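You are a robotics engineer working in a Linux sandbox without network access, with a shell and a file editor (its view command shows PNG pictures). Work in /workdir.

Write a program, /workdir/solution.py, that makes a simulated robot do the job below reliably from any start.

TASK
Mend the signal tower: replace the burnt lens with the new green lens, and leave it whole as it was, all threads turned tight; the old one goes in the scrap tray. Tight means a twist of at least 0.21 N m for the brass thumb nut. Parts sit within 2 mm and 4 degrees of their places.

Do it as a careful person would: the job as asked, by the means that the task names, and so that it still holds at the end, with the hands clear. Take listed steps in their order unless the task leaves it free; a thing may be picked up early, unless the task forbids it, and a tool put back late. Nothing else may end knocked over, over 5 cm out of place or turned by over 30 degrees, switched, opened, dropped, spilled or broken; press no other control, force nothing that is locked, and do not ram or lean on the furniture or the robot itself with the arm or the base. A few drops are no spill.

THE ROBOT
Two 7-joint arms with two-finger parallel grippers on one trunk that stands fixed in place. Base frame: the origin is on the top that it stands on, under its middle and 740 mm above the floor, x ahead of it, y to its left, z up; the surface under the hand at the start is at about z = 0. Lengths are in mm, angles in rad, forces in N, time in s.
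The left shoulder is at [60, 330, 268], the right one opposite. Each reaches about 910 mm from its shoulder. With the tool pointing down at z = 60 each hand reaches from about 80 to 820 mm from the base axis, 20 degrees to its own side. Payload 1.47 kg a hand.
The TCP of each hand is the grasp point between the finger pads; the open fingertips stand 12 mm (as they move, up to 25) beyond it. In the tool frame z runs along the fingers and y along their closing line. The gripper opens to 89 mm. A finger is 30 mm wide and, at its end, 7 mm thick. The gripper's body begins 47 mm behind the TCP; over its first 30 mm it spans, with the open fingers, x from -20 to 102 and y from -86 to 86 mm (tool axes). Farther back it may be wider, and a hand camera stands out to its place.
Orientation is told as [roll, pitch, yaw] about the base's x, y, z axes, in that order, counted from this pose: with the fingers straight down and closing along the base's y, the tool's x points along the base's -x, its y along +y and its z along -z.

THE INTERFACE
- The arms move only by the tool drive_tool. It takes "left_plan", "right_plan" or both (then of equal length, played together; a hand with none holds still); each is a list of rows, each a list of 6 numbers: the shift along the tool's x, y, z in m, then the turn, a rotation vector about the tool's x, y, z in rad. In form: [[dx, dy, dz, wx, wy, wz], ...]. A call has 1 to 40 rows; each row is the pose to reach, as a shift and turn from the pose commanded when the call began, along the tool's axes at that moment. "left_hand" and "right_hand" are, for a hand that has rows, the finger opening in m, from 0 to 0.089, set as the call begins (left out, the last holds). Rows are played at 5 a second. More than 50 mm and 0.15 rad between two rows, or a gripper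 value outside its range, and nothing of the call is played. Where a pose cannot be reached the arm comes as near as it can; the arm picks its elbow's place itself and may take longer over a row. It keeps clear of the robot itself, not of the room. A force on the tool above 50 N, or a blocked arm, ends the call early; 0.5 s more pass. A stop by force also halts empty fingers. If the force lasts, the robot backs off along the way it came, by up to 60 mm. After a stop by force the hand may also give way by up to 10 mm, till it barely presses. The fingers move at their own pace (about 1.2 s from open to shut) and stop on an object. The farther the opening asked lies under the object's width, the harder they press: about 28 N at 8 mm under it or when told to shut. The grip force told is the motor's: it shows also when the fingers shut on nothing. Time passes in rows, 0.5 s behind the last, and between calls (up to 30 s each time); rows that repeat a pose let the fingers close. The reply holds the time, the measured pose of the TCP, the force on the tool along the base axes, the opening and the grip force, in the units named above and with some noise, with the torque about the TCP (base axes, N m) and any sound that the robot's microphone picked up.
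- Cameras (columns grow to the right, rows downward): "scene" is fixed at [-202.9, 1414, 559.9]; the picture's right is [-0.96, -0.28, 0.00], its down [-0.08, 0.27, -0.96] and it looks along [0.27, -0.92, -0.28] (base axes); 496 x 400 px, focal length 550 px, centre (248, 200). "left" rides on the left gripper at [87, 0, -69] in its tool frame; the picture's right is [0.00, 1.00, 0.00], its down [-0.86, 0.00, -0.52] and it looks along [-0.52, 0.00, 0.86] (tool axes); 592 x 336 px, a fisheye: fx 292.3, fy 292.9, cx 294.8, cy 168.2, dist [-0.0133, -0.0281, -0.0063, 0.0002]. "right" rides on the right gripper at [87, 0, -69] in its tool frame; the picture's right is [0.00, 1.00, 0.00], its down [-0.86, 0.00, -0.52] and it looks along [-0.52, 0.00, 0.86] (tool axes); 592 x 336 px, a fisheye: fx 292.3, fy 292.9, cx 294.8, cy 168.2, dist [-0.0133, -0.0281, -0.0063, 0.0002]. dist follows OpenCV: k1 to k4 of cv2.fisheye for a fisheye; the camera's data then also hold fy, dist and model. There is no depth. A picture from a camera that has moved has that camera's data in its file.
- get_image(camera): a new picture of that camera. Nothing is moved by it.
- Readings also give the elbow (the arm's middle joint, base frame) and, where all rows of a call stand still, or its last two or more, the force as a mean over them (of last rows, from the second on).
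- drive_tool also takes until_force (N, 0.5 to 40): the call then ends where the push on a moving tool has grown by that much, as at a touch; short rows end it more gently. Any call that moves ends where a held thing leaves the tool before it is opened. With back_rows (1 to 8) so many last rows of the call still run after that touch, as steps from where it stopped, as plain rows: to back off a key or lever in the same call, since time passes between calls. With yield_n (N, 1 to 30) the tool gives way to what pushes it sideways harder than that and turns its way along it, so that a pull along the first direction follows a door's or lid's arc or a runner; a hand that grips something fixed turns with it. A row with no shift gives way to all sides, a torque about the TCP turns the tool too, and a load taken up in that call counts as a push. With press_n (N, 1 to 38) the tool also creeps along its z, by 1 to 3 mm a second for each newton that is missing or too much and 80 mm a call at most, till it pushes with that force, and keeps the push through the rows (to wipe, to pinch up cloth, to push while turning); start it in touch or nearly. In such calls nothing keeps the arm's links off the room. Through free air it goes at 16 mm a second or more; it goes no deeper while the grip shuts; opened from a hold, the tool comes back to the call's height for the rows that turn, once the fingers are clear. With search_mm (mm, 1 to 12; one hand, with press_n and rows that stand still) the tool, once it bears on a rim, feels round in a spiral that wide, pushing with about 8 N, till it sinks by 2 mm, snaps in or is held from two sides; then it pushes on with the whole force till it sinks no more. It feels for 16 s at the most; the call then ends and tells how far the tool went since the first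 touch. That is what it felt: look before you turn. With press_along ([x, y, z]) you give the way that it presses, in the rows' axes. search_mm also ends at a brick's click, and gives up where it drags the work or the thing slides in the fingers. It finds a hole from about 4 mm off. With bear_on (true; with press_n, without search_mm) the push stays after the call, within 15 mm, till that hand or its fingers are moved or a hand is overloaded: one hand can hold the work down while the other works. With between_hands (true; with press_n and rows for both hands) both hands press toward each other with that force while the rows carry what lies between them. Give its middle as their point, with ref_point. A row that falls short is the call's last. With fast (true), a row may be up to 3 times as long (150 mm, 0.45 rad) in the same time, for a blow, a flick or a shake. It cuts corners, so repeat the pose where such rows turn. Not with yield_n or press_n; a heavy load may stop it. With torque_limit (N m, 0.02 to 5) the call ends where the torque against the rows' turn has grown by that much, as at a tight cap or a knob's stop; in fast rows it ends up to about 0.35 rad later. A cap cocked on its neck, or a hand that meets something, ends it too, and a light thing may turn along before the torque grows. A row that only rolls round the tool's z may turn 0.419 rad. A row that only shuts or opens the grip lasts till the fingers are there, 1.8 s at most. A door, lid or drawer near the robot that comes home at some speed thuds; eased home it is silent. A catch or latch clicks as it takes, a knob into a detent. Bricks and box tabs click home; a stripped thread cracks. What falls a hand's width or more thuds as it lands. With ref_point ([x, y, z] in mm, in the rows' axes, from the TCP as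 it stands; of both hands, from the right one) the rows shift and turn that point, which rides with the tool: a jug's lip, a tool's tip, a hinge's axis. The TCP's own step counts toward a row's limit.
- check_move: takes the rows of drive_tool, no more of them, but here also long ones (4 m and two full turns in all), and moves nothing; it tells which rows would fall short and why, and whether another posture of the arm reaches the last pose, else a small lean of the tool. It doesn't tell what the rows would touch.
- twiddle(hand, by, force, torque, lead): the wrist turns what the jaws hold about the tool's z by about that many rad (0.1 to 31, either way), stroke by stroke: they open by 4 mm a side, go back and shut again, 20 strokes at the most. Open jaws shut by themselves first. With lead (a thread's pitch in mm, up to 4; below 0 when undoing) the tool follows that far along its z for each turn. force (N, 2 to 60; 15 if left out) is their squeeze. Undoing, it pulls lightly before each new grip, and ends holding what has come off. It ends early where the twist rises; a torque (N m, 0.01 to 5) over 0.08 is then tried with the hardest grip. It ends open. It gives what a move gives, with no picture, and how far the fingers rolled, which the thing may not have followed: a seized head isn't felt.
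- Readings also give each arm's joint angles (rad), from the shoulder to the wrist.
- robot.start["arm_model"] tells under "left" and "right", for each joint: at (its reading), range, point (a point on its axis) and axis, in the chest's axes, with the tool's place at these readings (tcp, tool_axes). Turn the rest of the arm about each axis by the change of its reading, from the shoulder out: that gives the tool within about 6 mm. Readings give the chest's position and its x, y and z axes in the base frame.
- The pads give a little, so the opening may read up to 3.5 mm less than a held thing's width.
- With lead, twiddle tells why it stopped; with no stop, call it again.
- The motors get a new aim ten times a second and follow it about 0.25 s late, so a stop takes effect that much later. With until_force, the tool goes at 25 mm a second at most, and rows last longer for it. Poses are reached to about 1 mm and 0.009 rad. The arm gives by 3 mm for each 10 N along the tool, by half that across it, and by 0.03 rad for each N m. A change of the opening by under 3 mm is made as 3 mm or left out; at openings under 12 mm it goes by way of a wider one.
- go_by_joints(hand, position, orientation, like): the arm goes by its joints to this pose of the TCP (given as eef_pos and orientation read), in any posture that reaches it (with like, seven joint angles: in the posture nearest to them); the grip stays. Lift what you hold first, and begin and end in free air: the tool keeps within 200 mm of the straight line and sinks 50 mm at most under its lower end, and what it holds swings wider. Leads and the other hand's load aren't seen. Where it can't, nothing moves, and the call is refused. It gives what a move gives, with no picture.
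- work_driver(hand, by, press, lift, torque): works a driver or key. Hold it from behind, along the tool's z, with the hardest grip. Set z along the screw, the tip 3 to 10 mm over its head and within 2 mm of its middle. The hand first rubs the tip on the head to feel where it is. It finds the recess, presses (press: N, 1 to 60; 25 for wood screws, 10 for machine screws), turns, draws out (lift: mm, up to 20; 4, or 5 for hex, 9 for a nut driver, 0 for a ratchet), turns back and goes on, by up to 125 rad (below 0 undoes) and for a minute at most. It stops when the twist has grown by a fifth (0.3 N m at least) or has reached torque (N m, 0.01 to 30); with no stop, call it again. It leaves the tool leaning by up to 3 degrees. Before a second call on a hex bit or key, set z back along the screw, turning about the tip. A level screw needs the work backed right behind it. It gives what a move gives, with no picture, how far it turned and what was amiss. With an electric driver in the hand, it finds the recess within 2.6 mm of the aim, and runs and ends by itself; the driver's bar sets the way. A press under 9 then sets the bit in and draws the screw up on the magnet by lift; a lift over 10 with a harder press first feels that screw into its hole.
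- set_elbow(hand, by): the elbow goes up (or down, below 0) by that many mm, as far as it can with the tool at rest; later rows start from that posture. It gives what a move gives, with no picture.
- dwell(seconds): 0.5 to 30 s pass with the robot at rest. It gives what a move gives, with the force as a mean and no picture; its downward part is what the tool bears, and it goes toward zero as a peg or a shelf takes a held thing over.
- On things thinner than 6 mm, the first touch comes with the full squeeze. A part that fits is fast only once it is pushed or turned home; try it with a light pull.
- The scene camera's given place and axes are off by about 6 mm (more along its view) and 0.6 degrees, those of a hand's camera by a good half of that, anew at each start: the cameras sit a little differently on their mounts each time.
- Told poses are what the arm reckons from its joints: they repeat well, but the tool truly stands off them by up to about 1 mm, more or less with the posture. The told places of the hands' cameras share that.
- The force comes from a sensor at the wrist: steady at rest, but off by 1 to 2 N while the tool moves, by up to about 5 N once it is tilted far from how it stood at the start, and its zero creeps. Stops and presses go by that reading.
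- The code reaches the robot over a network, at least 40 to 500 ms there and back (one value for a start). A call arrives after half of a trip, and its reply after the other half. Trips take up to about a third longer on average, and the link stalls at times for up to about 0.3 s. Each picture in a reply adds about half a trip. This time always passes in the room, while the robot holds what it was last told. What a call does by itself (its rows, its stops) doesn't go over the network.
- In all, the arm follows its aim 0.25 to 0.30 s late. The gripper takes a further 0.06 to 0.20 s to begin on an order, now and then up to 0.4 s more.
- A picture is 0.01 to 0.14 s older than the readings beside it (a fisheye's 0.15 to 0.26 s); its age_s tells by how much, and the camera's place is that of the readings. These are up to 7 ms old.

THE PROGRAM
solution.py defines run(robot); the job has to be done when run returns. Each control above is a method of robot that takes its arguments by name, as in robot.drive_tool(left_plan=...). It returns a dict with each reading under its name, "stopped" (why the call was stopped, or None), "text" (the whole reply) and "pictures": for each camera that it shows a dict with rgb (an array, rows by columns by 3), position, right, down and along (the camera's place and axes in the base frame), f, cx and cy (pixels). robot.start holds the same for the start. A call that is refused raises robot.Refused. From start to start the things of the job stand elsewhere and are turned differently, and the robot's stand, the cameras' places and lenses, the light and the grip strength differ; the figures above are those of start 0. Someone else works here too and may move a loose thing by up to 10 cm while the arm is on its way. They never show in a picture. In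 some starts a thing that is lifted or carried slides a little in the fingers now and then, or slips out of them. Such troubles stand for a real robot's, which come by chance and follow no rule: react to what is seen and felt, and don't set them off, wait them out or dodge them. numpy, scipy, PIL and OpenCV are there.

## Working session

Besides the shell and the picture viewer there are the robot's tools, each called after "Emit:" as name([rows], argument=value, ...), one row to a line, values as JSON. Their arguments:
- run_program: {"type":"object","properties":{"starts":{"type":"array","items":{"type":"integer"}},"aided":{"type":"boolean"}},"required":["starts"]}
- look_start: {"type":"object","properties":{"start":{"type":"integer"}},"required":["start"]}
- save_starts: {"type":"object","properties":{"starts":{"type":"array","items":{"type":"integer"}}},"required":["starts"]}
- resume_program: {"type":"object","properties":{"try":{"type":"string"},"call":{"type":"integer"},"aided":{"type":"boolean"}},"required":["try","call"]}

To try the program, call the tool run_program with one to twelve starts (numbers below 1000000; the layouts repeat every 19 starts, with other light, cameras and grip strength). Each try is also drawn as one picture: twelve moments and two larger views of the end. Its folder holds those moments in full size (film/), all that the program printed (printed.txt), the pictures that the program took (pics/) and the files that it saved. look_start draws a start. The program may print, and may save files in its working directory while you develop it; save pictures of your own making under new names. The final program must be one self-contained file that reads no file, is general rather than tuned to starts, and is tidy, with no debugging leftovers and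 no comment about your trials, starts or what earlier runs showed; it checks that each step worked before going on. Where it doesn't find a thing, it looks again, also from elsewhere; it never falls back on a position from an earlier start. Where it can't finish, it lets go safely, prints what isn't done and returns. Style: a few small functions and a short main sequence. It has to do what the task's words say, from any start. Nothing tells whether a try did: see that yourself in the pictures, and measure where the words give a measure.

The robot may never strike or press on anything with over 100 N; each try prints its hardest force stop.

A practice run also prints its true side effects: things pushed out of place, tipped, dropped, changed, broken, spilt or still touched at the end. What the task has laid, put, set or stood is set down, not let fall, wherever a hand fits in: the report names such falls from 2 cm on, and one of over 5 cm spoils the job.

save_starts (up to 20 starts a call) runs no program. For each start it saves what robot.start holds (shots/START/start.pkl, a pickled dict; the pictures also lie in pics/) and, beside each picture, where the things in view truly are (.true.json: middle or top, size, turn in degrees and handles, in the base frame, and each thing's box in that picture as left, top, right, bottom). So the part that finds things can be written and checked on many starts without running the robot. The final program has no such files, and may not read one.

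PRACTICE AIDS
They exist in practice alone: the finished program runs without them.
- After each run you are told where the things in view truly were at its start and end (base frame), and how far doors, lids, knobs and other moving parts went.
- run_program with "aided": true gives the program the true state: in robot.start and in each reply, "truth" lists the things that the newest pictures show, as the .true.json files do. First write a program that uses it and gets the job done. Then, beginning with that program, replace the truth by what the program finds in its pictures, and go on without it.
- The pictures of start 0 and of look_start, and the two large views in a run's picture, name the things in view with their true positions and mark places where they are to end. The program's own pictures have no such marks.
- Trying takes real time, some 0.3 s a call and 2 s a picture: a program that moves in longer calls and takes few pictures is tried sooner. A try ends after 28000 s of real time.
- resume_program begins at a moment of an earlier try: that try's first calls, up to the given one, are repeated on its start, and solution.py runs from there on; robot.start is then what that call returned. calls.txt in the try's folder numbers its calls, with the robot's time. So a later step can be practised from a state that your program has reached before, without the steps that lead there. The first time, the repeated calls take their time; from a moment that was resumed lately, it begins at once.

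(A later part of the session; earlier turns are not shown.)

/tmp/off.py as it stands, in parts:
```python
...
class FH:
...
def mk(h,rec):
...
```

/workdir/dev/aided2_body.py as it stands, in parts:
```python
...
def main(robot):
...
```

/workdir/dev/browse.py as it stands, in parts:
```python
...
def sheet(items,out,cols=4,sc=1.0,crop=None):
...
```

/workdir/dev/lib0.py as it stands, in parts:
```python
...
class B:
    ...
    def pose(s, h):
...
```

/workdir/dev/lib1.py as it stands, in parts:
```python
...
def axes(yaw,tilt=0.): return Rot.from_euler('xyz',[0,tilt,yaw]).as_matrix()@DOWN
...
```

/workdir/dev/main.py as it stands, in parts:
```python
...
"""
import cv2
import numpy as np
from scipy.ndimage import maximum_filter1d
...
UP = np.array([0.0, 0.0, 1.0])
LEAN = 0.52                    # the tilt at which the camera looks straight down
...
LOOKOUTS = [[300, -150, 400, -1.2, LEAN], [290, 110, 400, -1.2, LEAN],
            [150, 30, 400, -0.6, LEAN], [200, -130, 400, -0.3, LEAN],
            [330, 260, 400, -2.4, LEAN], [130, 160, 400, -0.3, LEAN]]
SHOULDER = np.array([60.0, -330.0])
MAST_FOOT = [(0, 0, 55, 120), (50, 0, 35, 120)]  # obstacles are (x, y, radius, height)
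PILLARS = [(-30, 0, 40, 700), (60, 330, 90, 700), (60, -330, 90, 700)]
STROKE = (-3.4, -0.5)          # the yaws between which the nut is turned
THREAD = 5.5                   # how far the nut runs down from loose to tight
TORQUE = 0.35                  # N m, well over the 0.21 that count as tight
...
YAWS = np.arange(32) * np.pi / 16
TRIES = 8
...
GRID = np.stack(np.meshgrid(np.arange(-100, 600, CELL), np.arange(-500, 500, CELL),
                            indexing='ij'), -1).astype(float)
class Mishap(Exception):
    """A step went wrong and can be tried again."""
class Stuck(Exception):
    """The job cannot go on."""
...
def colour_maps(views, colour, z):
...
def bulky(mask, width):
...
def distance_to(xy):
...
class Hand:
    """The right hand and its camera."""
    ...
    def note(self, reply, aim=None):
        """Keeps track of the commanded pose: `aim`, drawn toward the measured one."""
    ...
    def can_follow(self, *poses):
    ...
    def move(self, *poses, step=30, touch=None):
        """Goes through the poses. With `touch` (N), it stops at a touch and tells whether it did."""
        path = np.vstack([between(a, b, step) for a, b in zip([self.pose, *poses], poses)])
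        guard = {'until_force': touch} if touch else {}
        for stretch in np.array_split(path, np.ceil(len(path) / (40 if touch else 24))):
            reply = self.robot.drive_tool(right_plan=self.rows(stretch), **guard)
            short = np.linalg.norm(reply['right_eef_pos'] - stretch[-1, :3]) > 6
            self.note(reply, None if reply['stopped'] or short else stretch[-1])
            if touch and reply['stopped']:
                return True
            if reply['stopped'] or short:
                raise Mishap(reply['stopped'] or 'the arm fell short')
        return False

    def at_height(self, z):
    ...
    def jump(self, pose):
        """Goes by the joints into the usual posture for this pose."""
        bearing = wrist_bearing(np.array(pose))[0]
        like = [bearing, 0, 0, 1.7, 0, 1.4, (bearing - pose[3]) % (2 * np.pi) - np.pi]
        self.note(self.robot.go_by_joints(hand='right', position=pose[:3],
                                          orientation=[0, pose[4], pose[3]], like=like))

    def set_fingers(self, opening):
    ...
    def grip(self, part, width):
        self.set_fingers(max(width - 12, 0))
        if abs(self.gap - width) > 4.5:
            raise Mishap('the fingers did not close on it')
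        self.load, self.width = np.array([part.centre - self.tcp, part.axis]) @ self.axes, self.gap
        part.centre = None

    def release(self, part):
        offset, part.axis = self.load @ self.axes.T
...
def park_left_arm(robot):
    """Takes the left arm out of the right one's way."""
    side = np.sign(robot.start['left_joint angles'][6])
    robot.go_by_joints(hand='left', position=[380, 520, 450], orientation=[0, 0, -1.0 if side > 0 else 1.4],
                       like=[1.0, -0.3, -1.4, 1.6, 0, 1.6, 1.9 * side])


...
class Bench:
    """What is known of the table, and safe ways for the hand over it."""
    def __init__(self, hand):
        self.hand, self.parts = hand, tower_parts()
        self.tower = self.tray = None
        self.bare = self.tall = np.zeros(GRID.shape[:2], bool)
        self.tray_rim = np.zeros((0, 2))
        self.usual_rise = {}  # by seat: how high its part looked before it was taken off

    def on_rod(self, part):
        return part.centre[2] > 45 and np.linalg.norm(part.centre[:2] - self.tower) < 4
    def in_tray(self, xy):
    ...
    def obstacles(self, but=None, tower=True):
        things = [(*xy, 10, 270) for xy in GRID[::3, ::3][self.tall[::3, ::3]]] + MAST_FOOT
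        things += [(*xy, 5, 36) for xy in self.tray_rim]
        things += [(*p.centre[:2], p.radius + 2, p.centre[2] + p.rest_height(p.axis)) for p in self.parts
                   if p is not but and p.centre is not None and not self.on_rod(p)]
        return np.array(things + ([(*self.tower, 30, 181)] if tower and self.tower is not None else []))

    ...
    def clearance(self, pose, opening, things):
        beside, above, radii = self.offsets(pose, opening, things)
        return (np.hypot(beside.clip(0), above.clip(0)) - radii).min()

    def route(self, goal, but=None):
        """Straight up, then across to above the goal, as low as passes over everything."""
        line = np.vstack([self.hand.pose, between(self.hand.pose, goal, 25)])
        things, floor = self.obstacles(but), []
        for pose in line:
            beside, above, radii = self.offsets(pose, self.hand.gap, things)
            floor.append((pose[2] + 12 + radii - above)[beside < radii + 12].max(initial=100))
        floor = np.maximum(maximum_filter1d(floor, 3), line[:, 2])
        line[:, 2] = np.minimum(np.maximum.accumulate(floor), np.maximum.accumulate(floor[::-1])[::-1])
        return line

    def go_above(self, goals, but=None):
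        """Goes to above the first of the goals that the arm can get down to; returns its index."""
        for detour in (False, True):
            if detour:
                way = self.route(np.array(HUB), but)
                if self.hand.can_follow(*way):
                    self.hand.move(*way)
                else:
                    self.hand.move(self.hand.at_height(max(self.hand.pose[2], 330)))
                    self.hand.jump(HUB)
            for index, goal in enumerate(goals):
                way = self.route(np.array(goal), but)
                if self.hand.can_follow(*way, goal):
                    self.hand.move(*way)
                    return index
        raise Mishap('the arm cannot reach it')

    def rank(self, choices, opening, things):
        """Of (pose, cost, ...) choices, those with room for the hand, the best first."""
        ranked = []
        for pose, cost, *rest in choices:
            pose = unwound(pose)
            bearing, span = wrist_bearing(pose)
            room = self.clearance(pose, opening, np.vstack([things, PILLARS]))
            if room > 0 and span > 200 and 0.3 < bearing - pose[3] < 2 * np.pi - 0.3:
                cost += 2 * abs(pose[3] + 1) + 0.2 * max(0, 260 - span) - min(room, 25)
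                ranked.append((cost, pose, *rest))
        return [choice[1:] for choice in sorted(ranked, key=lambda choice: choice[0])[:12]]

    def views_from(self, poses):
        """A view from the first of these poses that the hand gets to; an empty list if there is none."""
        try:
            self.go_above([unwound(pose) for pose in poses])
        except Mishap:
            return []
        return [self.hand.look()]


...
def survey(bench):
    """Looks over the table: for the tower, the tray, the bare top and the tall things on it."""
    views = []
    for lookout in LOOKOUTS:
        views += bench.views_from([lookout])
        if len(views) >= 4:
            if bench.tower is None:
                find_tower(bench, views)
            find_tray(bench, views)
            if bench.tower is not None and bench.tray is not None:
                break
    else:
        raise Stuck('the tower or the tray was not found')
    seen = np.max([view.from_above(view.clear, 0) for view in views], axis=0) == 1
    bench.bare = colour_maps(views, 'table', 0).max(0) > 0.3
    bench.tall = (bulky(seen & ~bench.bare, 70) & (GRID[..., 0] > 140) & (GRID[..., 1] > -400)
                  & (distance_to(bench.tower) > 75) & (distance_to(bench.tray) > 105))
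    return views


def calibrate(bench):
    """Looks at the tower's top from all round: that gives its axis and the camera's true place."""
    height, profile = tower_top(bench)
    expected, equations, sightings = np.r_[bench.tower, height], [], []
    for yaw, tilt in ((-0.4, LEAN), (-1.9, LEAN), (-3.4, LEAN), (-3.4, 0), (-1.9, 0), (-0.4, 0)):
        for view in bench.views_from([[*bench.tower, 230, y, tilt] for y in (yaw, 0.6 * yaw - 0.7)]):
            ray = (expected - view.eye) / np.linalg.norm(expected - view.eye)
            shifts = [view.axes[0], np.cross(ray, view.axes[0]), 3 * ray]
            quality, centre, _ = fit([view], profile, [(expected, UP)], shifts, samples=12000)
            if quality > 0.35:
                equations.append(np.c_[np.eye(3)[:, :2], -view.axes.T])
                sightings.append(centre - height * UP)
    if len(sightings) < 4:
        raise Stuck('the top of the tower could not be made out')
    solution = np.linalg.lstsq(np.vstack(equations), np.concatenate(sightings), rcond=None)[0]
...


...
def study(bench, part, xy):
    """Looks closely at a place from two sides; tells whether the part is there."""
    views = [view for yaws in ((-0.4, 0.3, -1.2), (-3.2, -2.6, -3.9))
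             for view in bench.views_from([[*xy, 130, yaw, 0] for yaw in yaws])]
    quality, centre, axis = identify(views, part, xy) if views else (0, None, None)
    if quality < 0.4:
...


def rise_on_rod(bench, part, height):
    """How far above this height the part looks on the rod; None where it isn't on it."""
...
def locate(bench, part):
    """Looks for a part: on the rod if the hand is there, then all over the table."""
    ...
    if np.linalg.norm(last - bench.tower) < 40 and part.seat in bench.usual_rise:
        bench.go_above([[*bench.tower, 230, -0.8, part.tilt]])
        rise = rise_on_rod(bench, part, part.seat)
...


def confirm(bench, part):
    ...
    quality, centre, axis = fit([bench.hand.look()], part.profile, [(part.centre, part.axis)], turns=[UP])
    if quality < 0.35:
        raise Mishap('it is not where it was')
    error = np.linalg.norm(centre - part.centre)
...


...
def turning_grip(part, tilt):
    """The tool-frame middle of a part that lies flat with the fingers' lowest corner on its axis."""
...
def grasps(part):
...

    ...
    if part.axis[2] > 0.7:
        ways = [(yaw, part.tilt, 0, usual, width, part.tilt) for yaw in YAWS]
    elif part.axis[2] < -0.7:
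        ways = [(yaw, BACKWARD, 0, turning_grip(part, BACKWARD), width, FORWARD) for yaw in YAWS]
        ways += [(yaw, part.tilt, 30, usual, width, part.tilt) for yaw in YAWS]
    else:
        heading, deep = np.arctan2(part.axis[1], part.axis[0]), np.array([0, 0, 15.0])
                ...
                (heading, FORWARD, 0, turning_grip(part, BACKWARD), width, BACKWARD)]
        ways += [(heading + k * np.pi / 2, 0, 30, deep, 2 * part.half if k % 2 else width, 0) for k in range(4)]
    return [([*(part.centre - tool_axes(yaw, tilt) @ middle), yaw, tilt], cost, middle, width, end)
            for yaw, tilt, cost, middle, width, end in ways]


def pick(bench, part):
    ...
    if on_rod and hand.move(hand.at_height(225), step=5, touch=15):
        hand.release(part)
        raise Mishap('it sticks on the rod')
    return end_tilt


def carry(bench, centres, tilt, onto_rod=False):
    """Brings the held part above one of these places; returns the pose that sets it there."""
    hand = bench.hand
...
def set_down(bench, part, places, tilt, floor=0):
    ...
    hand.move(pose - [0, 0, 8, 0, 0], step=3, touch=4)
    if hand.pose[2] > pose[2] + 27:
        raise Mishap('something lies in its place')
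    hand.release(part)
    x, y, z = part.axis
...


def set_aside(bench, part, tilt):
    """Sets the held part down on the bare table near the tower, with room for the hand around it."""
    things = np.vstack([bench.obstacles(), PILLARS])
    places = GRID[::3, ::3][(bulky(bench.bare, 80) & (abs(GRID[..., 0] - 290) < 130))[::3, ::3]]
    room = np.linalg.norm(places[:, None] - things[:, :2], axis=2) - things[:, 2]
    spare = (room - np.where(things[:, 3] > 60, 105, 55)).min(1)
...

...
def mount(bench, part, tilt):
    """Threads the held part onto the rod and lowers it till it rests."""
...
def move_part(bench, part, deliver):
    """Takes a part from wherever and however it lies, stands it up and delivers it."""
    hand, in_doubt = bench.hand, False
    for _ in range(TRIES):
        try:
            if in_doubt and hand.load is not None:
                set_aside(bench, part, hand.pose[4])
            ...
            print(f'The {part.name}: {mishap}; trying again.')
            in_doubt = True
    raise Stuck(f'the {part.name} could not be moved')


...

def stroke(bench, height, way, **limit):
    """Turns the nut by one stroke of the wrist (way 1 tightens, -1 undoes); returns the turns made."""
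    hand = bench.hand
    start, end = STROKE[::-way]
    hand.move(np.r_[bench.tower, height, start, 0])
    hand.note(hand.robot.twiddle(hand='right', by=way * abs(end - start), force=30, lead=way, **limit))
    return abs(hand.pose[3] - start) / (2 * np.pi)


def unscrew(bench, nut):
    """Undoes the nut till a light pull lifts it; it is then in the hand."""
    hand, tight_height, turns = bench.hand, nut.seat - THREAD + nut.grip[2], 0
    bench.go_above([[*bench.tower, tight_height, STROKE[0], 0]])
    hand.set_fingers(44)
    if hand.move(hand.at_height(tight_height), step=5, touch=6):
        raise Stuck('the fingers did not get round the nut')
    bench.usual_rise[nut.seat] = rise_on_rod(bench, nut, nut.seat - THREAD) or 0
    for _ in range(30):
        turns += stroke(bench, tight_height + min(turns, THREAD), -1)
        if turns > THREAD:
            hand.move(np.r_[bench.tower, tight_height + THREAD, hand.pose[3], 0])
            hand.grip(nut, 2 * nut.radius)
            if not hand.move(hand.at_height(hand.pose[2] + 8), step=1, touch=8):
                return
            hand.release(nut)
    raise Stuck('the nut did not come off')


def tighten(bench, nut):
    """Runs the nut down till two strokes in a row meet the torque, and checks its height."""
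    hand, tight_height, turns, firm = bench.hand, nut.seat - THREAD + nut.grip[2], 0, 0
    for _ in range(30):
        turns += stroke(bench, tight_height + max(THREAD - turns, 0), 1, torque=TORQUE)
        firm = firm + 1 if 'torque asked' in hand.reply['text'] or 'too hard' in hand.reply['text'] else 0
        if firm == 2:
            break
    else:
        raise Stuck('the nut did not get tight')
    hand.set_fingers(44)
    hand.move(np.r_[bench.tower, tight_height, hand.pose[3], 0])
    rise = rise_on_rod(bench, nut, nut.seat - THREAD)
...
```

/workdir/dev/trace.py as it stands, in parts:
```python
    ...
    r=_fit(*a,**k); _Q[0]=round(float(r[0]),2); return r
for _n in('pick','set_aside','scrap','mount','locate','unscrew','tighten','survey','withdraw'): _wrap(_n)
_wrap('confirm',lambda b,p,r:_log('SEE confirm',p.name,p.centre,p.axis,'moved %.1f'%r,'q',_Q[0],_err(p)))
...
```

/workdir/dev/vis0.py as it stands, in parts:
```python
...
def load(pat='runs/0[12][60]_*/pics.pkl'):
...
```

View /workdir/view/a.png

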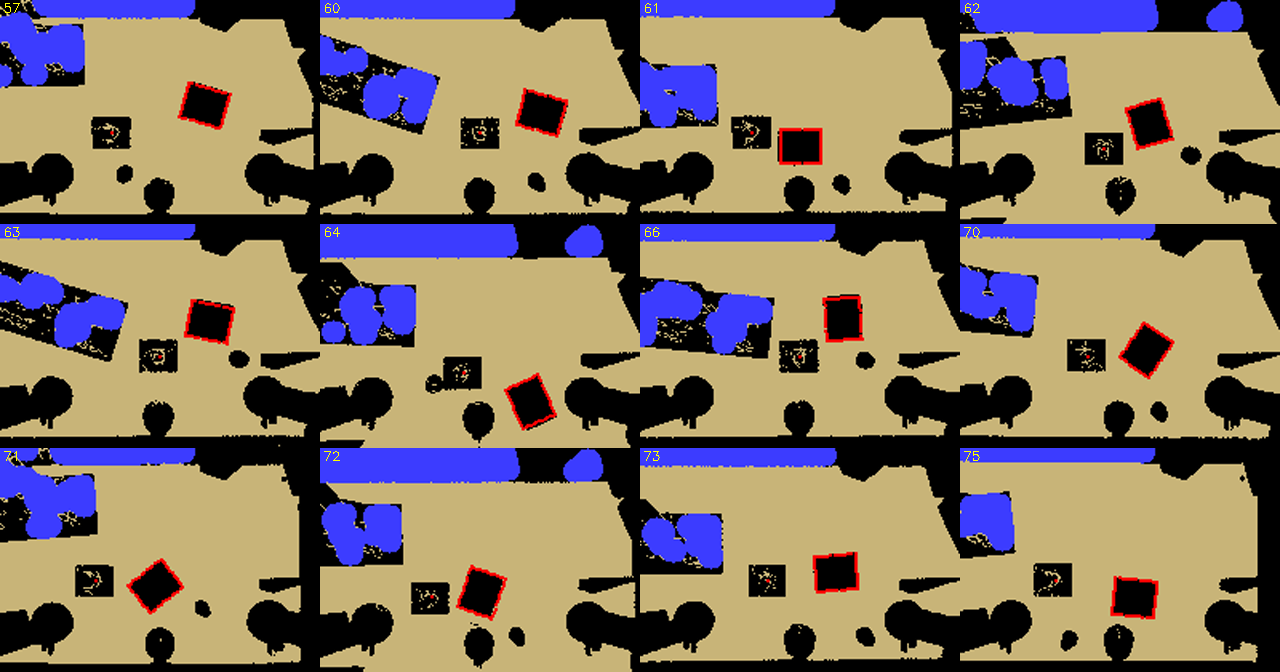

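```bash
cd /workdir; grep -B1 -E "SEE (rod|confirm)" runs/022_start58/log.txt | grep -v "^--" | paste - - | awk '{print $3,$5,$6}' | tr '\n' ';'; cat > /tmp/q1.py <<'EOF'
import sys; sys.path.insert(0,'/tmp')
from off import *
from browse import sheet
d=sys.argv[1]
P=pickle.load(open(d+'/pics.pkl','rb')); B=pickle.load(open(d+'/bench.pkl','rb')); h=FH(); h.camera_shift=B['shift']; h.table_tone=B['tone']
PAL=np.array([(0,0,0),(200,180,130),(40,40,90),(150,160,190),(230,200,40),(120,80,30),(255,140,0),(255,0,0),(0,200,0)],np.uint8)
it=[]
for i in map(int,sys.argv[2:]):
    v=mk(h,P[i]); m=v.match.copy(); m[0]=0.001
    it+=[(P[i][0]['rgb'],str(i)),(PAL[m.argmax(0)],'')]
sheet(it,'view/a.png',4,1.4,(186,110,406,336))
EOF
python3 /tmp/q1.py runs/022_start58 22 24 25 28 30 23
```

```text
16 rod nut;17 confirm nut;18 rod cover;19 confirm cover;20 rod red;21 confirm red;22 rod orange;23 confirm orange;24 rod burnt;25 confirm burnt;27 confirm green;28 rod green;29 confirm orange;30 rod orange;31 confirm red;32 rod red;33 confirm cover;34 rod cover;35 confirm nut;36 rod nut;37 rod nut;
```

View /workdir/view/a.png

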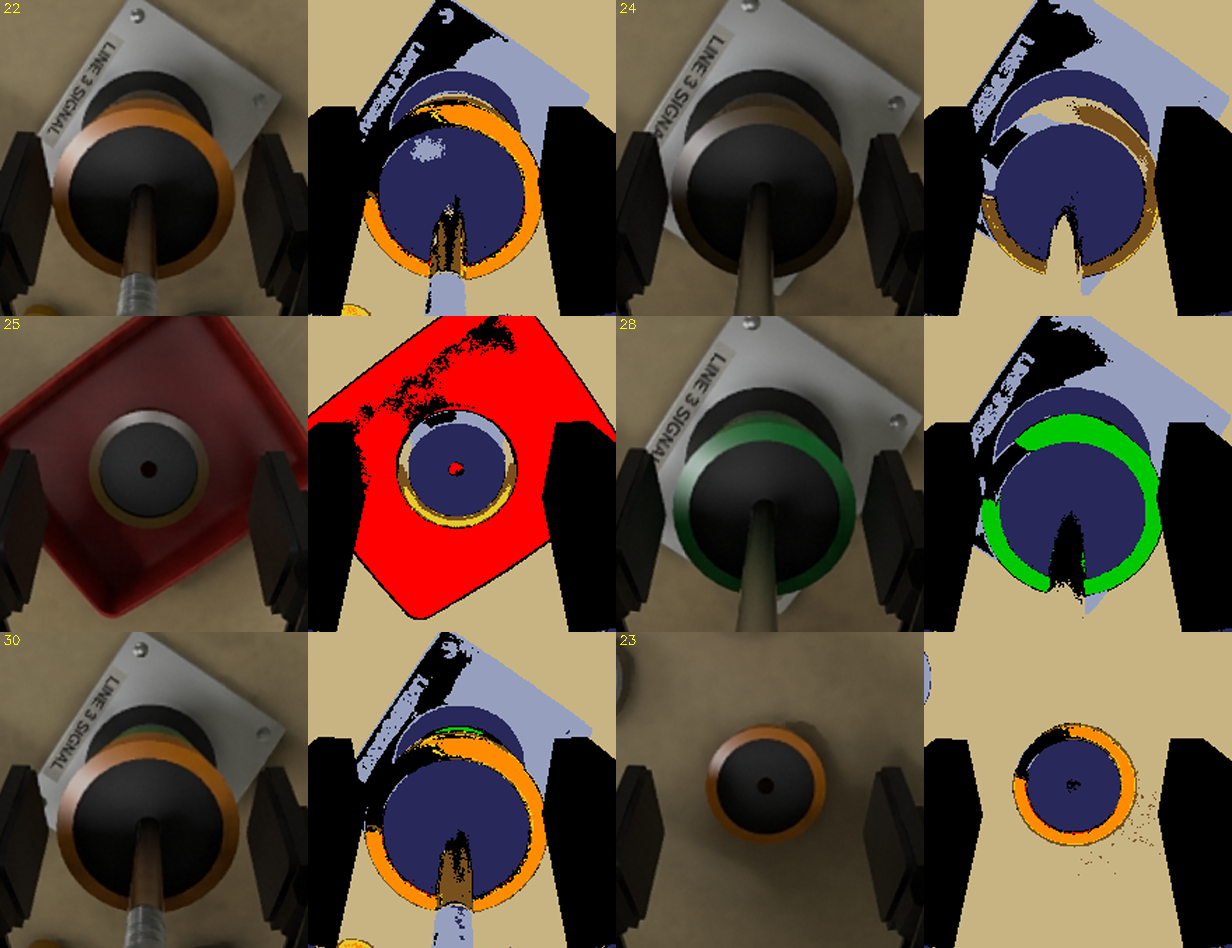

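```bash
cd /workdir; cp dev/main.py dev/main_022.py; python3 - <<'EOF'
s=open('dev/main.py').read()
def rep(a,b,n=1):
    global s
    assert s.count(a)==n,(s.count(a),a)
    s=s.replace(a,b)
rep("""MAST_FOOT = [(0, 0, 55, 120), (50, 0, 35, 120)]  # obstacles are (x, y, radius, height)
PILLARS = [(-30, 0, 40, 700), (60, 330, 90, 700), (60, -330, 90, 700)]
""","""MAST_FOOT = [(0, 0, 55, 120), (50, 0, 35, 120)]  # obstacles are (x, y, radius, height)
TRUNK = np.array(MAST_FOOT + [(-30, 0, 40, 700), (60, 330, 90, 700), (60, -330, 90, 700)])
SIDES = (-1.0, -2.5, 0.3)      # the yaw that the hand prefers: at first, and after mishaps
""")
# touch keeps xy
rep("""        \"\"\"Goes through the poses. With `touch` (N), it stops at a touch and tells whether it did.\"\"\"""",
    """        \"\"\"Goes through the poses. Going up or down with `touch` (N), it stops at a touch and tells so.\"\"\"""")
rep("""            short = np.linalg.norm(reply['right_eef_pos'] - stretch[-1, :3]) > 6
            self.note(reply, None if reply['stopped'] or short else stretch[-1])
            if touch and reply['stopped']:
                return True
            if reply['stopped'] or short:
                raise Mishap(reply['stopped'] or 'the arm fell short')
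        return False
""","""            end, stopped = stretch[-1], reply['stopped']
            touched = bool(touch and stopped and 'as was asked' in stopped)
            if touched:
                end[2] = reply['right_eef_pos'][2]
            elif not stopped and np.linalg.norm(reply['right_eef_pos'] - end[:3]) > 6:
                stopped = 'the arm fell short'
            self.note(reply, None if stopped and not touched else end)
            if touched:
                return True
            if stopped:
                raise Mishap(stopped)
        return False
""")
rep("""        self.note(self.robot.go_by_joints(hand='right', position=pose[:3],
                                          orientation=[0, pose[4], pose[3]], like=like))
""","""        with suppress(self.robot.Refused):
            self.note(self.robot.go_by_joints(hand='right', position=pose[:3],
                                              orientation=[0, pose[4], pose[3]], like=like))
""")
rep("import cv2\n","from contextlib import suppress\n\nimport cv2\n")
rep("""            raise Mishap('the fingers did not close on it')
        self.load,""","""            raise Mishap('the fingers did not close on it')
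        self.hold(part)

    def hold(self, part):
        self.load,""")
rep("""    side = np.sign(robot.start['left_joint angles'][6])
    robot.go_by_joints(hand='left', position=[380, 520, 450], orientation=[0, 0, -1.0 if side > 0 else 1.4],
                       like=[1.0, -0.3, -1.4, 1.6, 0, 1.6, 1.9 * side])
""","""    postures = [(-1.0, 1.9), (1.4, -1.9)]
    for yaw, last_joint in postures[::1 if robot.start['left_joint angles'][6] > 0 else -1]:
        with suppress(robot.Refused):
            return robot.go_by_joints(hand='left', position=[360, 520, 450], orientation=[0, 0, yaw],
                                      like=[1.0, -0.3, -1.4, 1.6, 0, 1.6, last_joint])
""")
rep("""        self.tray_rim = np.zeros((0, 2))
""","""        self.tray_rim = np.zeros((0, 2))
        self.far_edge = np.inf  # the table ends at a wall
        self.side = SIDES[0]
""")
rep("[self.tall[::3, ::3]]] + MAST_FOOT","[self.tall[::3, ::3]]]")
rep("        return np.array(things + ([(*self.tower, 30, 181)] if tower and self.tower is not None else []))",
    "        things += [(*self.tower, 30, 181)] if tower and self.tower is not None else []\n        return np.reshape(things, (-1, 4))")
rep("- radii).min()","- radii).min(initial=np.inf)")
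rep("things, floor = self.obstacles(but), []","things, floor = np.vstack([self.obstacles(but), MAST_FOOT]), []")
rep("""    def go_above(self, goals, but=None):""","""    def passable(self, *poses):
        spheres = [self.hand.spheres(pose, self.hand.gap) for pose in poses[1:]]
        reach = max((centres[:, :1] + radii).max() for centres, radii in spheres)
        return reach < self.far_edge + 10 and self.hand.can_follow(*poses)

    def go_above(self, goals, but=None):""")
rep("if self.hand.can_follow(*way):","if self.passable(*way):")
rep("if self.hand.can_follow(*way, goal):","if self.passable(*way, np.array(goal)):")
a=s.index("            room = self.clearance(pose, opening, np.vstack([things, PILLARS]))"); b=s.index("    def views_from")
s=s[:a]+"""            room = self.clearance(pose, opening, things)
            cramped = max(0, 10 - self.clearance(pose, opening, TRUNK)) + max(0, 260 - span)
            wound_up = abs(bearing - pose[3] - np.pi) > np.pi - 0.3
            if room > 2:
                cost += 2 * abs(pose[3] - self.side) + 0.15 * cramped + 20 * wound_up - min(room, 25)
                ranked.append((cost, pose, *rest))
        return [choice[1:] for choice in sorted(ranked, key=lambda choice: choice[0])]

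"""+s[b:]
rep("""    bench.bare = colour_maps(views, 'table', 0).max(0) > 0.3
""","""    bench.bare = bulky(colour_maps(views, 'table', 0).max(0) > 0.3, 20)
    bench.far_edge = GRID[bulky(bench.bare, 80)][:, 0].max()
""")
rep("""                equations.append(np.c_[np.eye(3)[:, :2], -view.axes.T])
                sightings.append(centre - height * UP)
""","""                trust = np.eye(3) - 0.9 * np.outer(ray, ray)  # a direction is seen better than a distance
                equations.append(trust @ np.c_[np.eye(3)[:, :2], -view.axes.T])
                sightings.append(trust @ (centre - height * UP))
""")
rep("""    views = [view for yaws in ((-0.4, 0.3, -1.2), (-3.2, -2.6, -3.9))
             for view in bench.views_from([[*xy, 130, yaw, 0] for yaw in yaws])]
""","""    views = [view for yaws in ((-0.4, 0.3, -1.2, 0.9), (-3.2, -2.6, -3.9, -2.0))
             for view in bench.views_from([[*xy, 130, yaw, tilt] for tilt in (0, LEAN) for yaw in yaws])]
""")
rep("bench.go_above([[*bench.tower, 230, -0.8, part.tilt]])","bench.go_above([[*bench.tower, 230, yaw, 0] for yaw in SIDES])")
rep("""    if quality < 0.35:
        raise Mishap('it is not where it was')""","""    if quality < 0.22:
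        raise Mishap('it is not where it was')""")
rep("""        ways = [(yaw, part.tilt, 0, usual, width, part.tilt) for yaw in YAWS]
    elif""","""        ways = [(yaw, part.tilt, 0, usual, width, part.tilt) for yaw in YAWS]
        ways += [(yaw, tilt, 40, turning_grip(part, tilt), width, tilt)
                 for yaw in YAWS[::2] for tilt in (0.1, 0.4, 0.8) if part.centre[2] < 45]
    elif""")
rep("""        ways += [(yaw, part.tilt, 30, usual, width, part.tilt) for yaw in YAWS]
""","""        ways += [(yaw, tilt, 40, turning_grip(part, tilt), width, tilt) for yaw in YAWS[::2] for tilt in (0.1, 0.6)]
""")
rep("""        ways += [(heading + k * np.pi / 2, 0, 30, deep, 2 * part.half if k % 2 else width, 0) for k in range(4)]
""","""        ways += [(heading + k * np.pi / 2, tilt, 40, deep, 2 * part.half if k % 2 else width, tilt)
                 for k in range(4) for tilt in (0, 0.3, 0.6)]
""")
rep("""    if hand.pose[2] > pose[2] + 27:
        raise""","""    if hand.pose[2] > pose[2] + 27:
        bench.bare = bench.bare & (distance_to(pose) > 50)
        raise""")
rep("""    things = np.vstack([bench.obstacles(), PILLARS])
    places = GRID[::3, ::3][(bulky(bench.bare, 80) & (abs(GRID[..., 0] - 290) < 130))[::3, ::3]]
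""","""    things = np.vstack([bench.obstacles(), TRUNK])
    free = bulky(bench.bare, 80) & (GRID[..., 0] > 160) & (GRID[..., 0] < bench.far_edge - 120)
    places = GRID[::3, ::3][free[::3, ::3]]
""")
rep("""    hand.release(part)
    part.centre, part.axis = seat, UP
    hand.move(np.r_[pose[:2], hand.pose[2], pose[3:]], pose, step=5)
    rise = rise_on_rod(bench, part, part.seat)
    if rise is None or rise > bench.usual_rise[part.seat] + 3:
        raise Mishap('it does not sit on its seat')
""","""    felt_seat = abs(hand.pose[2] - pose[2]) < 2
    hand.release(part)
    part.centre, part.axis = seat, UP
    hand.move(np.r_[pose[:2], hand.pose[2], pose[3:]], pose, step=5)
    rise = rise_on_rod(bench, part, part.seat)
    if not felt_seat and (rise is None or rise > bench.usual_rise[part.seat] + 2.5):
        raise Mishap('it does not sit on its seat')
""")
rep("""    hand, in_doubt = bench.hand, False
    for _ in range(TRIES):
        try:
""","""    hand, in_doubt, mishaps = bench.hand, False, 0
    for _ in range(TRIES):
        bench.side = SIDES[mishaps // 2 % len(SIDES)]
        try:
""")
rep("""            in_doubt = True
    raise Stuck(f'the {part.name} could not be moved')
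""","""            in_doubt, mishaps = True, mishaps + 1
    raise Stuck(f'the {part.name} could not be moved')


def discard(bench, part):
    \"\"\"Scraps a part; one that lies in the tray where it cannot be taken again may stay there.\"\"\"
    try:
        move_part(bench, part, scrap)
    except Stuck:
        if part.centre is None or not bench.in_tray(part.centre):
            raise
""")
a=s.index("def stroke(bench"); 
s=s[:a]+'''def stroke(bench, height, way, **limit):
    """Turns the nut by one stroke of the wrist (way 1 tightens, -1 undoes); returns the turns made."""
    hand = bench.hand
    start, end = STROKE[::-way]
    hand.move(np.r_[bench.tower, height, start, 0])
    hand.note(hand.robot.twiddle(hand='right', by=way * abs(end - start), force=30, lead=way, **limit))
    if hand.gap < 23:
        raise Mishap('the nut is no longer between the fingers')
    return abs(hand.pose[3] - start) / (2 * np.pi)


def unscrew(bench, nut):
    """Undoes the nut till it comes off; it is then in the hand."""
    hand, tight_height, turns = bench.hand, nut.seat - THREAD + nut.grip[2], 0
    bench.go_above([[*bench.tower, tight_height, STROKE[0], 0]])
    hand.set_fingers(44)
    if hand.move(hand.at_height(tight_height), step=5, touch=6):
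        raise Stuck('the fingers did not get round the nut')
    bench.usual_rise[nut.seat] = rise_on_rod(bench, nut, nut.seat - THREAD) or 0
    for _ in range(30):
        try:
            turns += stroke(bench, tight_height + min(turns, THREAD), -1)
        except Mishap:
            if turns < THREAD:
                raise
            nut.centre = None  # it came off and got away
            return
        if 'come off' in hand.reply['text']:
            nut.centre = hand.tcp - nut.grip
            hand.hold(nut)
            return
    raise Stuck('the nut did not come off')


def screw_on(bench, nut, tilt):
    """Mounts the nut, runs it down till two strokes in a row meet the torque, and checks its height."""
    mount(bench, nut, tilt)
    hand, tight_height, turns, firm = bench.hand, nut.seat - THREAD + nut.grip[2], 0, 0
    while firm < 2:
        if turns > 2 * THREAD:
            raise Mishap('its thread does not take')
        turns += stroke(bench, tight_height + max(THREAD - turns, 0), 1, torque=TORQUE) + 0.05
        firm = firm + 1 if 'torque asked' in hand.reply['text'] or 'too hard' in hand.reply['text'] else 0
    hand.set_fingers(44)
    hand.move(np.r_[bench.tower, tight_height, hand.pose[3], 0])
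    rise = rise_on_rod(bench, nut, nut.seat - THREAD)
    if rise is None or rise > bench.usual_rise[nut.seat] + 2.5:
        raise Stuck('the nut is tight but stands too high')


# ---------------------------------------------------------------- the job

def look_round(bench, new_lens):
    park_left_arm(bench.hand.robot)
    bench.hand.jump(LOOKOUTS[0])
    survey(bench)
    calibrate(bench)
    locate(bench, new_lens)


def withdraw(hand):
    """Sets down what is still held, and takes the hand away."""
    try:
        if hand.load is not None:
            hand.move(hand.at_height(15), step=4, touch=4)
        hand.set_fingers(max(hand.gap, 66))
        hand.move(hand.at_height(max(hand.pose[2], 330)))
    except Mishap as mishap:
        print(f'The hand may not be clear: {mishap}')


def run(robot):
    bench = Bench(Hand(robot))
    nut, cover, red, orange, burnt, green = bench.parts
    steps = [('find the things', look_round, green), ('undo the nut', unscrew, nut),
             *[(f'set the {p.name} aside', move_part, p, set_aside) for p in (nut, cover, red, orange)],
             ('scrap the burnt lens', discard, burnt),
             *[(f'fit the {p.name}', move_part, p, mount) for p in (green, orange, red, cover)],
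             ('fit and tighten the nut', move_part, nut, screw_on)]
    try:
        while steps:
            _, step, *arguments = steps[0]
            step(bench, *arguments)
            steps.pop(0)
        print('The tower is mended.')
    except (Stuck, Mishap, robot.Refused) as trouble:
        print(f'Stopped, as {trouble}. Not done:', '; '.join(step[0] for step in steps))
    withdraw(bench.hand)
'''
s=s.replace("""        turns += stroke(bench, tight_height + max(THREAD - turns, 0), 1, torque=TORQUE) + 0.05
""","""        turns += max(0.1, stroke(bench, tight_height + max(THREAD - turns, 0), 1, torque=TORQUE))
""")
open('dev/main.py','w').write(s)
t=open('dev/trace.py').read()
t=t.replace("'tighten'","'screw_on'")
open('dev/trace.py','w').write(t)
EOF
cat dev/main.py dev/trace.py > solution.py; python3 -c "import solution"; grep -n "stopped" runs/022_start58/calls.txt | head -3; head -5 runs/022_start58/calls.txt; grep -rh "stopped" runs/020_start4[5-9]/log.txt runs/020_start5*/log.txt 2>/dev/null | sed 's/[0-9.]\+/N/g' | sort | uniq -c | sort -rn | head -20
```

```text
1 1.5 s go_by_joints
2 3.3 s go_by_joints
3 3.5 s check_move
4 4.6 s drive_tool
5 5.8 s dwell
     11      | stopped: it has come off its thread and is still held
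      8      | stopped: the twist at the wrist rose to the torque asked for
      4      | stopped (right hand): the held thing left the tool; the commanded pose is now the measured one
      1      | stopped in row N (right hand): it sank and bears again, or is held from two sides; the commanded pose is now the measured one
```

Emit:
run_program(starts=[76,79,80,81,82,83,85,89,90,91,92,94], aided=true)

```text
start 76: the program ran to its end; ended at 562 s after 266 calls; force stops 1, the hardest at 50 N; side effects: none; picture: runs/024_start76/film.png
truly, at the start (base frame, mm): green lens middle [60.0, 106.0, 20.0], turned -24.0 degrees; orange lens middle [185.0, 150.0, 96.0], turned -90.0 degrees; red lens middle [185.0, 150.0, 132.0], turned -90.0 degrees; grey tower cover middle [185.0, 150.0, 157.0], turned -90.0 degrees; brass thumb nut middle [185.0, 150.0, 173.0], turned -90.0 degrees; burnt lens middle [185.0, 150.0, 60.0], turned -90.0 degrees; scrap tray top [274.0, -138.0, 4.0], turned -106.0 degrees; leaflet middle [425.0, 445.0, 133.0], turned -89.0 degrees; scrap tray middle [274.0, -138.0, 18.0], turned -106.0 degrees
truly, at the end (base frame, mm): green lens middle [60.0, 106.0, 20.0], turned -24.0 degrees; orange lens middle [379.0, 55.0, 20.0], turned -79.0 degrees; red lens middle [335.0, 130.0, 20.0], turned -124.0 degrees; grey tower cover middle [290.0, 55.0, 9.0], turned -113.0 degrees; brass thumb nut middle [201.0, 9.0, 8.0], turned 58.0 degrees; burnt lens middle [185.0, 150.0, 60.0], turned -90.0 degrees; scrap tray top [274.0, -138.0, 4.0], turned -106.0 degrees; leaflet middle [425.0, 445.0, 133.0], turned -89.0 degrees; scrap tray middle [274.0, -138.0, 18.0], turned -106.0 degrees
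The burnt lens: stopped in row 25 (right hand): the force on the tool passed its limit at 50 N (the readings are from after the stop); the commanded pose is now the measured one; trying again.
Stopped, as the burnt lens was not found. Not done: scrap the burnt lens; fit the green lens; fit the orange lens; fit the red lens; fit the cover; fit and tighten the nut

start 79: the program ran to its end; ended at 1400 s after 454 calls; force stops 0; side effects: none; picture: runs/024_start79/film.png
truly, at the start (base frame, mm): green lens middle [37.0, -175.0, 20.0], turned 98.0 degrees; orange lens middle [185.0, 0.0, 96.0], turned -90.0 degrees; red lens middle [185.0, 0.0, 132.0], turned -90.0 degrees; grey tower cover middle [185.0, 0.0, 157.0], turned -90.0 degrees; brass thumb nut middle [185.0, 0.0, 173.0], turned -90.0 degrees; burnt lens middle [185.0, 0.0, 60.0], turned -90.0 degrees; scrap tray top [251.0, -191.0, 4.0], turned -106.0 degrees; scrap tray middle [251.0, -191.0, 18.0], turned -106.0 degrees
truly, at the end (base frame, mm): green lens middle [185.0, 0.0, 60.0], turned -14.0 degrees; orange lens middle [185.0, 0.0, 96.0], turned -90.0 degrees; red lens middle [185.0, 0.0, 132.0], turned -91.0 degrees; grey tower cover middle [185.0, 1.0, 157.0], turned -92.0 degrees; brass thumb nut middle [185.0, 0.0, 173.0], turned 160.0 degrees; burnt lens middle [252.0, -192.0, 24.0], turned -79.0 degrees; scrap tray top [251.0, -191.0, 4.0], turned -106.0 degrees; scrap tray middle [251.0, -191.0, 18.0], turned -106.0 degrees; leaflet middle [335.0, 352.0, 133.0], turned -108.0 degrees
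The nut: its thread does not take; trying again.
The nut: it sticks on the rod; trying again.
The nut: it sticks on the rod; trying again.
The nut: it sticks on the rod; trying again.
The nut: it sticks on the rod; trying again.
The nut: it sticks on the rod; trying again.
The nut: it sticks on the rod; trying again.
The nut: it sticks on the rod; trying again.
Stopped, as the nut could not be moved. Not done: fit and tighten the nut

start 80: the program ran to its end; ended at 1169 s after 360 calls; force stops 0; side effects: none; picture: runs/024_start80/film.png
truly, at the start (base frame, mm): green lens middle [25.0, -131.0, 20.0], turned -3.0 degrees; orange lens middle [185.0, 150.0, 96.0], turned -90.0 degrees; red lens middle [185.0, 150.0, 132.0], turned -90.0 degrees; grey tower cover middle [185.0, 150.0, 157.0], turned -90.0 degrees; brass thumb nut middle [185.0, 150.0, 173.0], turned -90.0 degrees; burnt lens middle [185.0, 150.0, 60.0], turned -90.0 degrees; scrap tray top [141.0, -1.0, 4.0], turned 90.0 degrees; leaflet middle [293.0, 468.0, 133.0], turned -88.0 degrees
truly, at the end (base frame, mm): green lens middle [185.0, 150.0, 60.0], turned -82.0 degrees; orange lens middle [185.0, 150.0, 96.0], turned -90.0 degrees; red lens middle [185.0, 150.0, 132.0], turned -90.0 degrees; grey tower cover middle [185.0, 150.0, 157.0], turned -91.0 degrees; brass thumb nut middle [185.0, 150.0, 173.0], turned 139.0 degrees; burnt lens middle [141.0, 1.0, 24.0], turned -68.0 degrees; scrap tray top [141.0, -1.0, 4.0], turned 90.0 degrees; scrap tray middle [141.0, -1.0, 18.0], turned 90.0 degrees; leaflet middle [293.0, 468.0, 133.0], turned -88.0 degrees
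The tower is mended.

start 81: the program ran to its end; ended at 1077 s after 364 calls; force stops 0; side effects: none; picture: runs/024_start81/film.png
truly, at the start (base frame, mm): green lens middle [115.0, -215.0, 20.0], turned 28.0 degrees; orange lens middle [135.0, 50.0, 96.0], turned -90.0 degrees; red lens middle [135.0, 50.0, 132.0], turned -90.0 degrees; grey tower cover middle [135.0, 50.0, 157.0], turned -90.0 degrees; brass thumb nut middle [135.0, 50.0, 173.0], turned -90.0 degrees; burnt lens middle [135.0, 50.0, 60.0], turned -90.0 degrees; scrap tray top [212.0, -90.0, 4.0], turned -164.0 degrees; scrap tray middle [212.0, -90.0, 18.0], turned -164.0 degrees; leaflet middle [306.0, 368.0, 133.0], turned -83.0 degrees
truly, at the end (base frame, mm): green lens middle [135.0, 50.0, 60.0], turned -23.0 degrees; orange lens middle [134.0, 50.0, 96.0], turned -79.0 degrees; red lens middle [135.0, 50.0, 132.0], turned -91.0 degrees; grey tower cover middle [135.0, 49.0, 157.0], turned -91.0 degrees; brass thumb nut middle [135.0, 50.0, 173.0], turned 14.0 degrees; burnt lens middle [211.0, -91.0, 24.0], turned -101.0 degrees; scrap tray top [212.0, -90.0, 4.0], turned -164.0 degrees; scrap tray middle [212.0, -90.0, 18.0], turned -164.0 degrees; leaflet middle [306.0, 368.0, 133.0], turned -83.0 degrees
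The tower is mended.

start 82: the program ran to its end; ended at 1240 s after 457 calls; force stops 0; side effects: none; picture: runs/024_start82/film.png
truly, at the start (base frame, mm): green lens middle [177.0, -246.0, 20.0], turned 12.0 degrees; orange lens middle [185.0, 0.0, 96.0], turned -90.0 degrees; red lens middle [185.0, 0.0, 132.0], turned -90.0 degrees; grey tower cover middle [185.0, 0.0, 157.0], turned -90.0 degrees; brass thumb nut middle [185.0, 0.0, 173.0], turned -90.0 degrees; burnt lens middle [185.0, 0.0, 60.0], turned -90.0 degrees; scrap tray top [293.0, -157.0, 4.0], turned -101.0 degrees; scrap tray middle [293.0, -157.0, 18.0], turned -101.0 degrees
truly, at the end (base frame, mm): green lens middle [185.0, 1.0, 60.0], turned -44.0 degrees; orange lens middle [185.0, 0.0, 96.0], turned -90.0 degrees; red lens middle [185.0, 0.0, 132.0], turned -92.0 degrees; grey tower cover middle [186.0, 0.0, 157.0], turned -91.0 degrees; brass thumb nut middle [185.0, 0.0, 173.0], turned 21.0 degrees; burnt lens middle [295.0, -154.0, 24.0], turned -79.0 degrees; scrap tray top [293.0, -157.0, 4.0], turned -101.0 degrees; scrap tray middle [293.0, -157.0, 18.0], turned -101.0 degrees; leaflet middle [318.0, 322.0, 133.0], turned -107.0 degrees
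The nut: its thread does not take; trying again.
The nut: it slipped out of the fingers; trying again.
The nut: it slipped out of the fingers; trying again.
The nut: it slipped out of the fingers; trying again.
The nut: it slipped out of the fingers; trying again.
The nut: it slipped out of the fingers; trying again.
The nut: it slipped out of the fingers; trying again.
The nut: it slipped out of the fingers; trying again.
Stopped, as the nut could not be moved. Not done: fit and tighten the nut

start 83: the program ran to its end; ended at 913 s after 340 calls; force stops 0; side effects: none; picture: runs/024_start83/film.png
truly, at the start (base frame, mm): green lens middle [103.0, 136.0, 20.0], turned -165.0 degrees; orange lens middle [135.0, 50.0, 96.0], turned -90.0 degrees; red lens middle [135.0, 50.0, 132.0], turned -90.0 degrees; grey tower cover middle [135.0, 50.0, 157.0], turned -90.0 degrees; brass thumb nut middle [135.0, 50.0, 173.0], turned -90.0 degrees; burnt lens middle [135.0, 50.0, 60.0], turned -90.0 degrees; scrap tray top [48.0, -160.0, 4.0], turned 25.0 degrees; leaflet middle [321.0, 406.0, 133.0], turned -92.0 degrees
truly, at the end (base frame, mm): green lens middle [135.0, 49.0, 60.0], turned 94.0 degrees; orange lens middle [135.0, 50.0, 96.0], turned -90.0 degrees; red lens middle [135.0, 50.0, 132.0], turned -90.0 degrees; grey tower cover middle [135.0, 49.0, 157.0], turned -90.0 degrees; brass thumb nut middle [135.0, 50.0, 173.0], turned -34.0 degrees; burnt lens middle [47.0, -161.0, 24.0], turned 22.0 degrees; scrap tray top [48.0, -160.0, 4.0], turned 25.0 degrees; leaflet middle [321.0, 406.0, 133.0], turned -92.0 degrees; scrap tray middle [48.0, -160.0, 18.0], turned 25.0 degrees
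The tower is mended.

start 85: the simulator could not run this start; take another

start 89: the program ran to its end; ended at 2333 s after 739 calls; force stops 0; side effects: none; picture: runs/024_start89/film.png
truly, at the start (base frame, mm): green lens middle [17.0, -124.0, 20.0], turned 142.0 degrees; orange lens middle [185.0, 100.0, 96.0], turned -90.0 degrees; red lens middle [185.0, 100.0, 132.0], turned -90.0 degrees; grey tower cover middle [185.0, 100.0, 157.0], turned -90.0 degrees; brass thumb nut middle [185.0, 100.0, 173.0], turned -90.0 degrees; burnt lens middle [185.0, 100.0, 60.0], turned -90.0 degrees; scrap tray top [205.0, -82.0, 4.0], turned 145.0 degrees; scrap tray middle [205.0, -82.0, 18.0], turned 145.0 degrees
truly, at the end (base frame, mm): green lens middle [185.0, 100.0, 60.0], turned 63.0 degrees; orange lens middle [186.0, 100.0, 96.0], turned -99.0 degrees; red lens middle [186.0, 100.0, 132.0], turned -104.0 degrees; grey tower cover middle [186.0, 100.0, 157.0], turned -109.0 degrees; brass thumb nut middle [185.0, 101.0, 174.0], turned -96.0 degrees; burnt lens middle [205.0, -83.0, 24.0], turned -12.0 degrees; scrap tray top [205.0, -82.0, 4.0], turned 145.0 degrees; scrap tray middle [205.0, -82.0, 18.0], turned 145.0 degrees; leaflet middle [353.0, 469.0, 133.0], turned -95.0 degrees
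The nut: it slipped out of the fingers; trying again.
The nut: its thread does not take; trying again.
The nut: its thread does not take; trying again.
The nut: its thread does not take; trying again.
The nut: its thread does not take; trying again.
Stopped, as the nut was not found. Not done: fit and tighten the nut

start 90: the program ran to its end; ended at 1402 s after 427 calls; force stops 0; side effects: none; picture: runs/024_start90/film.png
truly, at the start (base frame, mm): green lens middle [103.0, -129.0, 20.0], turned 79.0 degrees; orange lens middle [185.0, 200.0, 96.0], turned -90.0 degrees; red lens middle [185.0, 200.0, 132.0], turned -90.0 degrees; grey tower cover middle [185.0, 200.0, 157.0], turned -90.0 degrees; brass thumb nut middle [185.0, 200.0, 173.0], turned -90.0 degrees; burnt lens middle [185.0, 200.0, 60.0], turned -90.0 degrees; scrap tray top [171.0, 16.0, 4.0], turned 129.0 degrees; leaflet middle [407.0, 403.0, 133.0], turned -86.0 degrees
truly, at the end (base frame, mm): green lens middle [185.0, 200.0, 60.0], turned 12.0 degrees; orange lens middle [185.0, 200.0, 96.0], turned -90.0 degrees; red lens middle [185.0, 199.0, 132.0], turned -90.0 degrees; grey tower cover middle [184.0, 200.0, 157.0], turned -91.0 degrees; brass thumb nut middle [185.0, 200.0, 173.0], turned 39.0 degrees; burnt lens middle [170.0, 17.0, 24.0], turned -15.0 degrees; scrap tray top [171.0, 16.0, 4.0], turned 129.0 degrees; scrap tray middle [171.0, 16.0, 18.0], turned 129.0 degrees; leaflet middle [407.0, 403.0, 133.0], turned -86.0 degrees
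The burnt lens: it slipped out of the fingers; trying again.
The tower is mended.

start 91: the program ran to its end; ended at 1262 s after 439 calls; force stops 0; side effects: none; picture: runs/024_start91/film.png
truly, at the start (base frame, mm): green lens middle [21.0, -117.0, 20.0], turned -63.0 degrees; orange lens middle [135.0, 150.0, 96.0], turned -90.0 degrees; red lens middle [135.0, 150.0, 132.0], turned -90.0 degrees; grey tower cover middle [135.0, 150.0, 157.0], turned -90.0 degrees; brass thumb nut middle [135.0, 150.0, 173.0], turned -90.0 degrees; burnt lens middle [135.0, 150.0, 60.0], turned -90.0 degrees; scrap tray top [154.0, -5.0, 4.0], turned 160.0 degrees; leaflet middle [332.0, 444.0, 133.0], turned -89.0 degrees
truly, at the end (base frame, mm): green lens middle [135.0, 150.0, 60.0], turned -131.0 degrees; orange lens middle [135.0, 150.0, 96.0], turned -91.0 degrees; red lens middle [136.0, 150.0, 132.0], turned -90.0 degrees; grey tower cover middle [135.0, 150.0, 157.0], turned -79.0 degrees; brass thumb nut middle [135.0, 150.0, 173.0], turned 30.0 degrees; burnt lens middle [151.0, -5.0, 24.0], turned 11.0 degrees; scrap tray top [154.0, -5.0, 4.0], turned 160.0 degrees; scrap tray middle [154.0, -5.0, 18.0], turned 160.0 degrees; leaflet middle [332.0, 444.0, 133.0], turned -89.0 degrees
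The nut: its thread does not take; trying again.
The nut: it sticks on the rod; trying again.
The nut: it sticks on the rod; trying again.
The nut: it slipped out of the fingers; trying again.
The nut: it sticks on the rod; trying again.
The nut: it sticks on the rod; trying again.
The nut: it sticks on the rod; trying again.
The nut: it sticks on the rod; trying again.
Stopped, as the nut could not be moved. Not done: fit and tighten the nut

start 92: the program ran to its end; ended at 831 s after 323 calls; force stops 0; side effects: none; picture: runs/024_start92/film.png
truly, at the start (base frame, mm): green lens middle [12.0, -203.0, 20.0], turned 42.0 degrees; orange lens middle [185.0, 100.0, 96.0], turned -90.0 degrees; red lens middle [185.0, 100.0, 132.0], turned -90.0 degrees; grey tower cover middle [185.0, 100.0, 157.0], turned -90.0 degrees; brass thumb nut middle [185.0, 100.0, 173.0], turned -90.0 degrees; burnt lens middle [185.0, 100.0, 60.0], turned -90.0 degrees; scrap tray top [211.0, -114.0, 4.0], turned -85.0 degrees; scrap tray middle [211.0, -114.0, 18.0], turned -85.0 degrees
truly, at the end (base frame, mm): green lens middle [185.0, 100.0, 60.0], turned -82.0 degrees; orange lens middle [184.0, 100.0, 96.0], turned -88.0 degrees; red lens middle [184.0, 100.0, 132.0], turned -89.0 degrees; grey tower cover middle [184.0, 100.0, 157.0], turned -101.0 degrees; brass thumb nut middle [185.0, 100.0, 173.0], turned 22.0 degrees; burnt lens middle [211.0, -116.0, 24.0], turned -56.0 degrees; scrap tray top [211.0, -114.0, 4.0], turned -85.0 degrees; leaflet middle [301.0, 451.0, 133.0], turned -90.0 degrees; scrap tray middle [211.0, -114.0, 18.0], turned -85.0 degrees
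The tower is mended.

start 94: the program ran to its end; ended at 1165 s after 344 calls; force stops 0; side effects: none; picture: runs/024_start94/film.png
truly, at the start (base frame, mm): green lens middle [3.0, 150.0, 20.0], turned -91.0 degrees; orange lens middle [185.0, 200.0, 96.0], turned -90.0 degrees; red lens middle [185.0, 200.0, 132.0], turned -90.0 degrees; grey tower cover middle [185.0, 200.0, 157.0], turned -90.0 degrees; brass thumb nut middle [185.0, 200.0, 173.0], turned -90.0 degrees; burnt lens middle [185.0, 200.0, 60.0], turned -90.0 degrees; scrap tray top [132.0, -49.0, 4.0], turned -96.0 degrees; leaflet middle [339.0, 535.0, 133.0], turned -84.0 degrees
truly, at the end (base frame, mm): green lens middle [185.0, 200.0, 60.0], turned -103.0 degrees; orange lens middle [185.0, 200.0, 96.0], turned -107.0 degrees; red lens middle [185.0, 200.0, 132.0], turned -81.0 degrees; grey tower cover middle [185.0, 200.0, 157.0], turned -99.0 degrees; brass thumb nut middle [185.0, 200.0, 173.0], turned 152.0 degrees; burnt lens middle [131.0, -49.0, 24.0], turned -67.0 degrees; scrap tray top [132.0, -49.0, 4.0], turned -96.0 degrees; leaflet middle [339.0, 535.0, 133.0], turned -84.0 degrees; scrap tray middle [132.0, -49.0, 18.0], turned -96.0 degrees
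The tower is mended.
```

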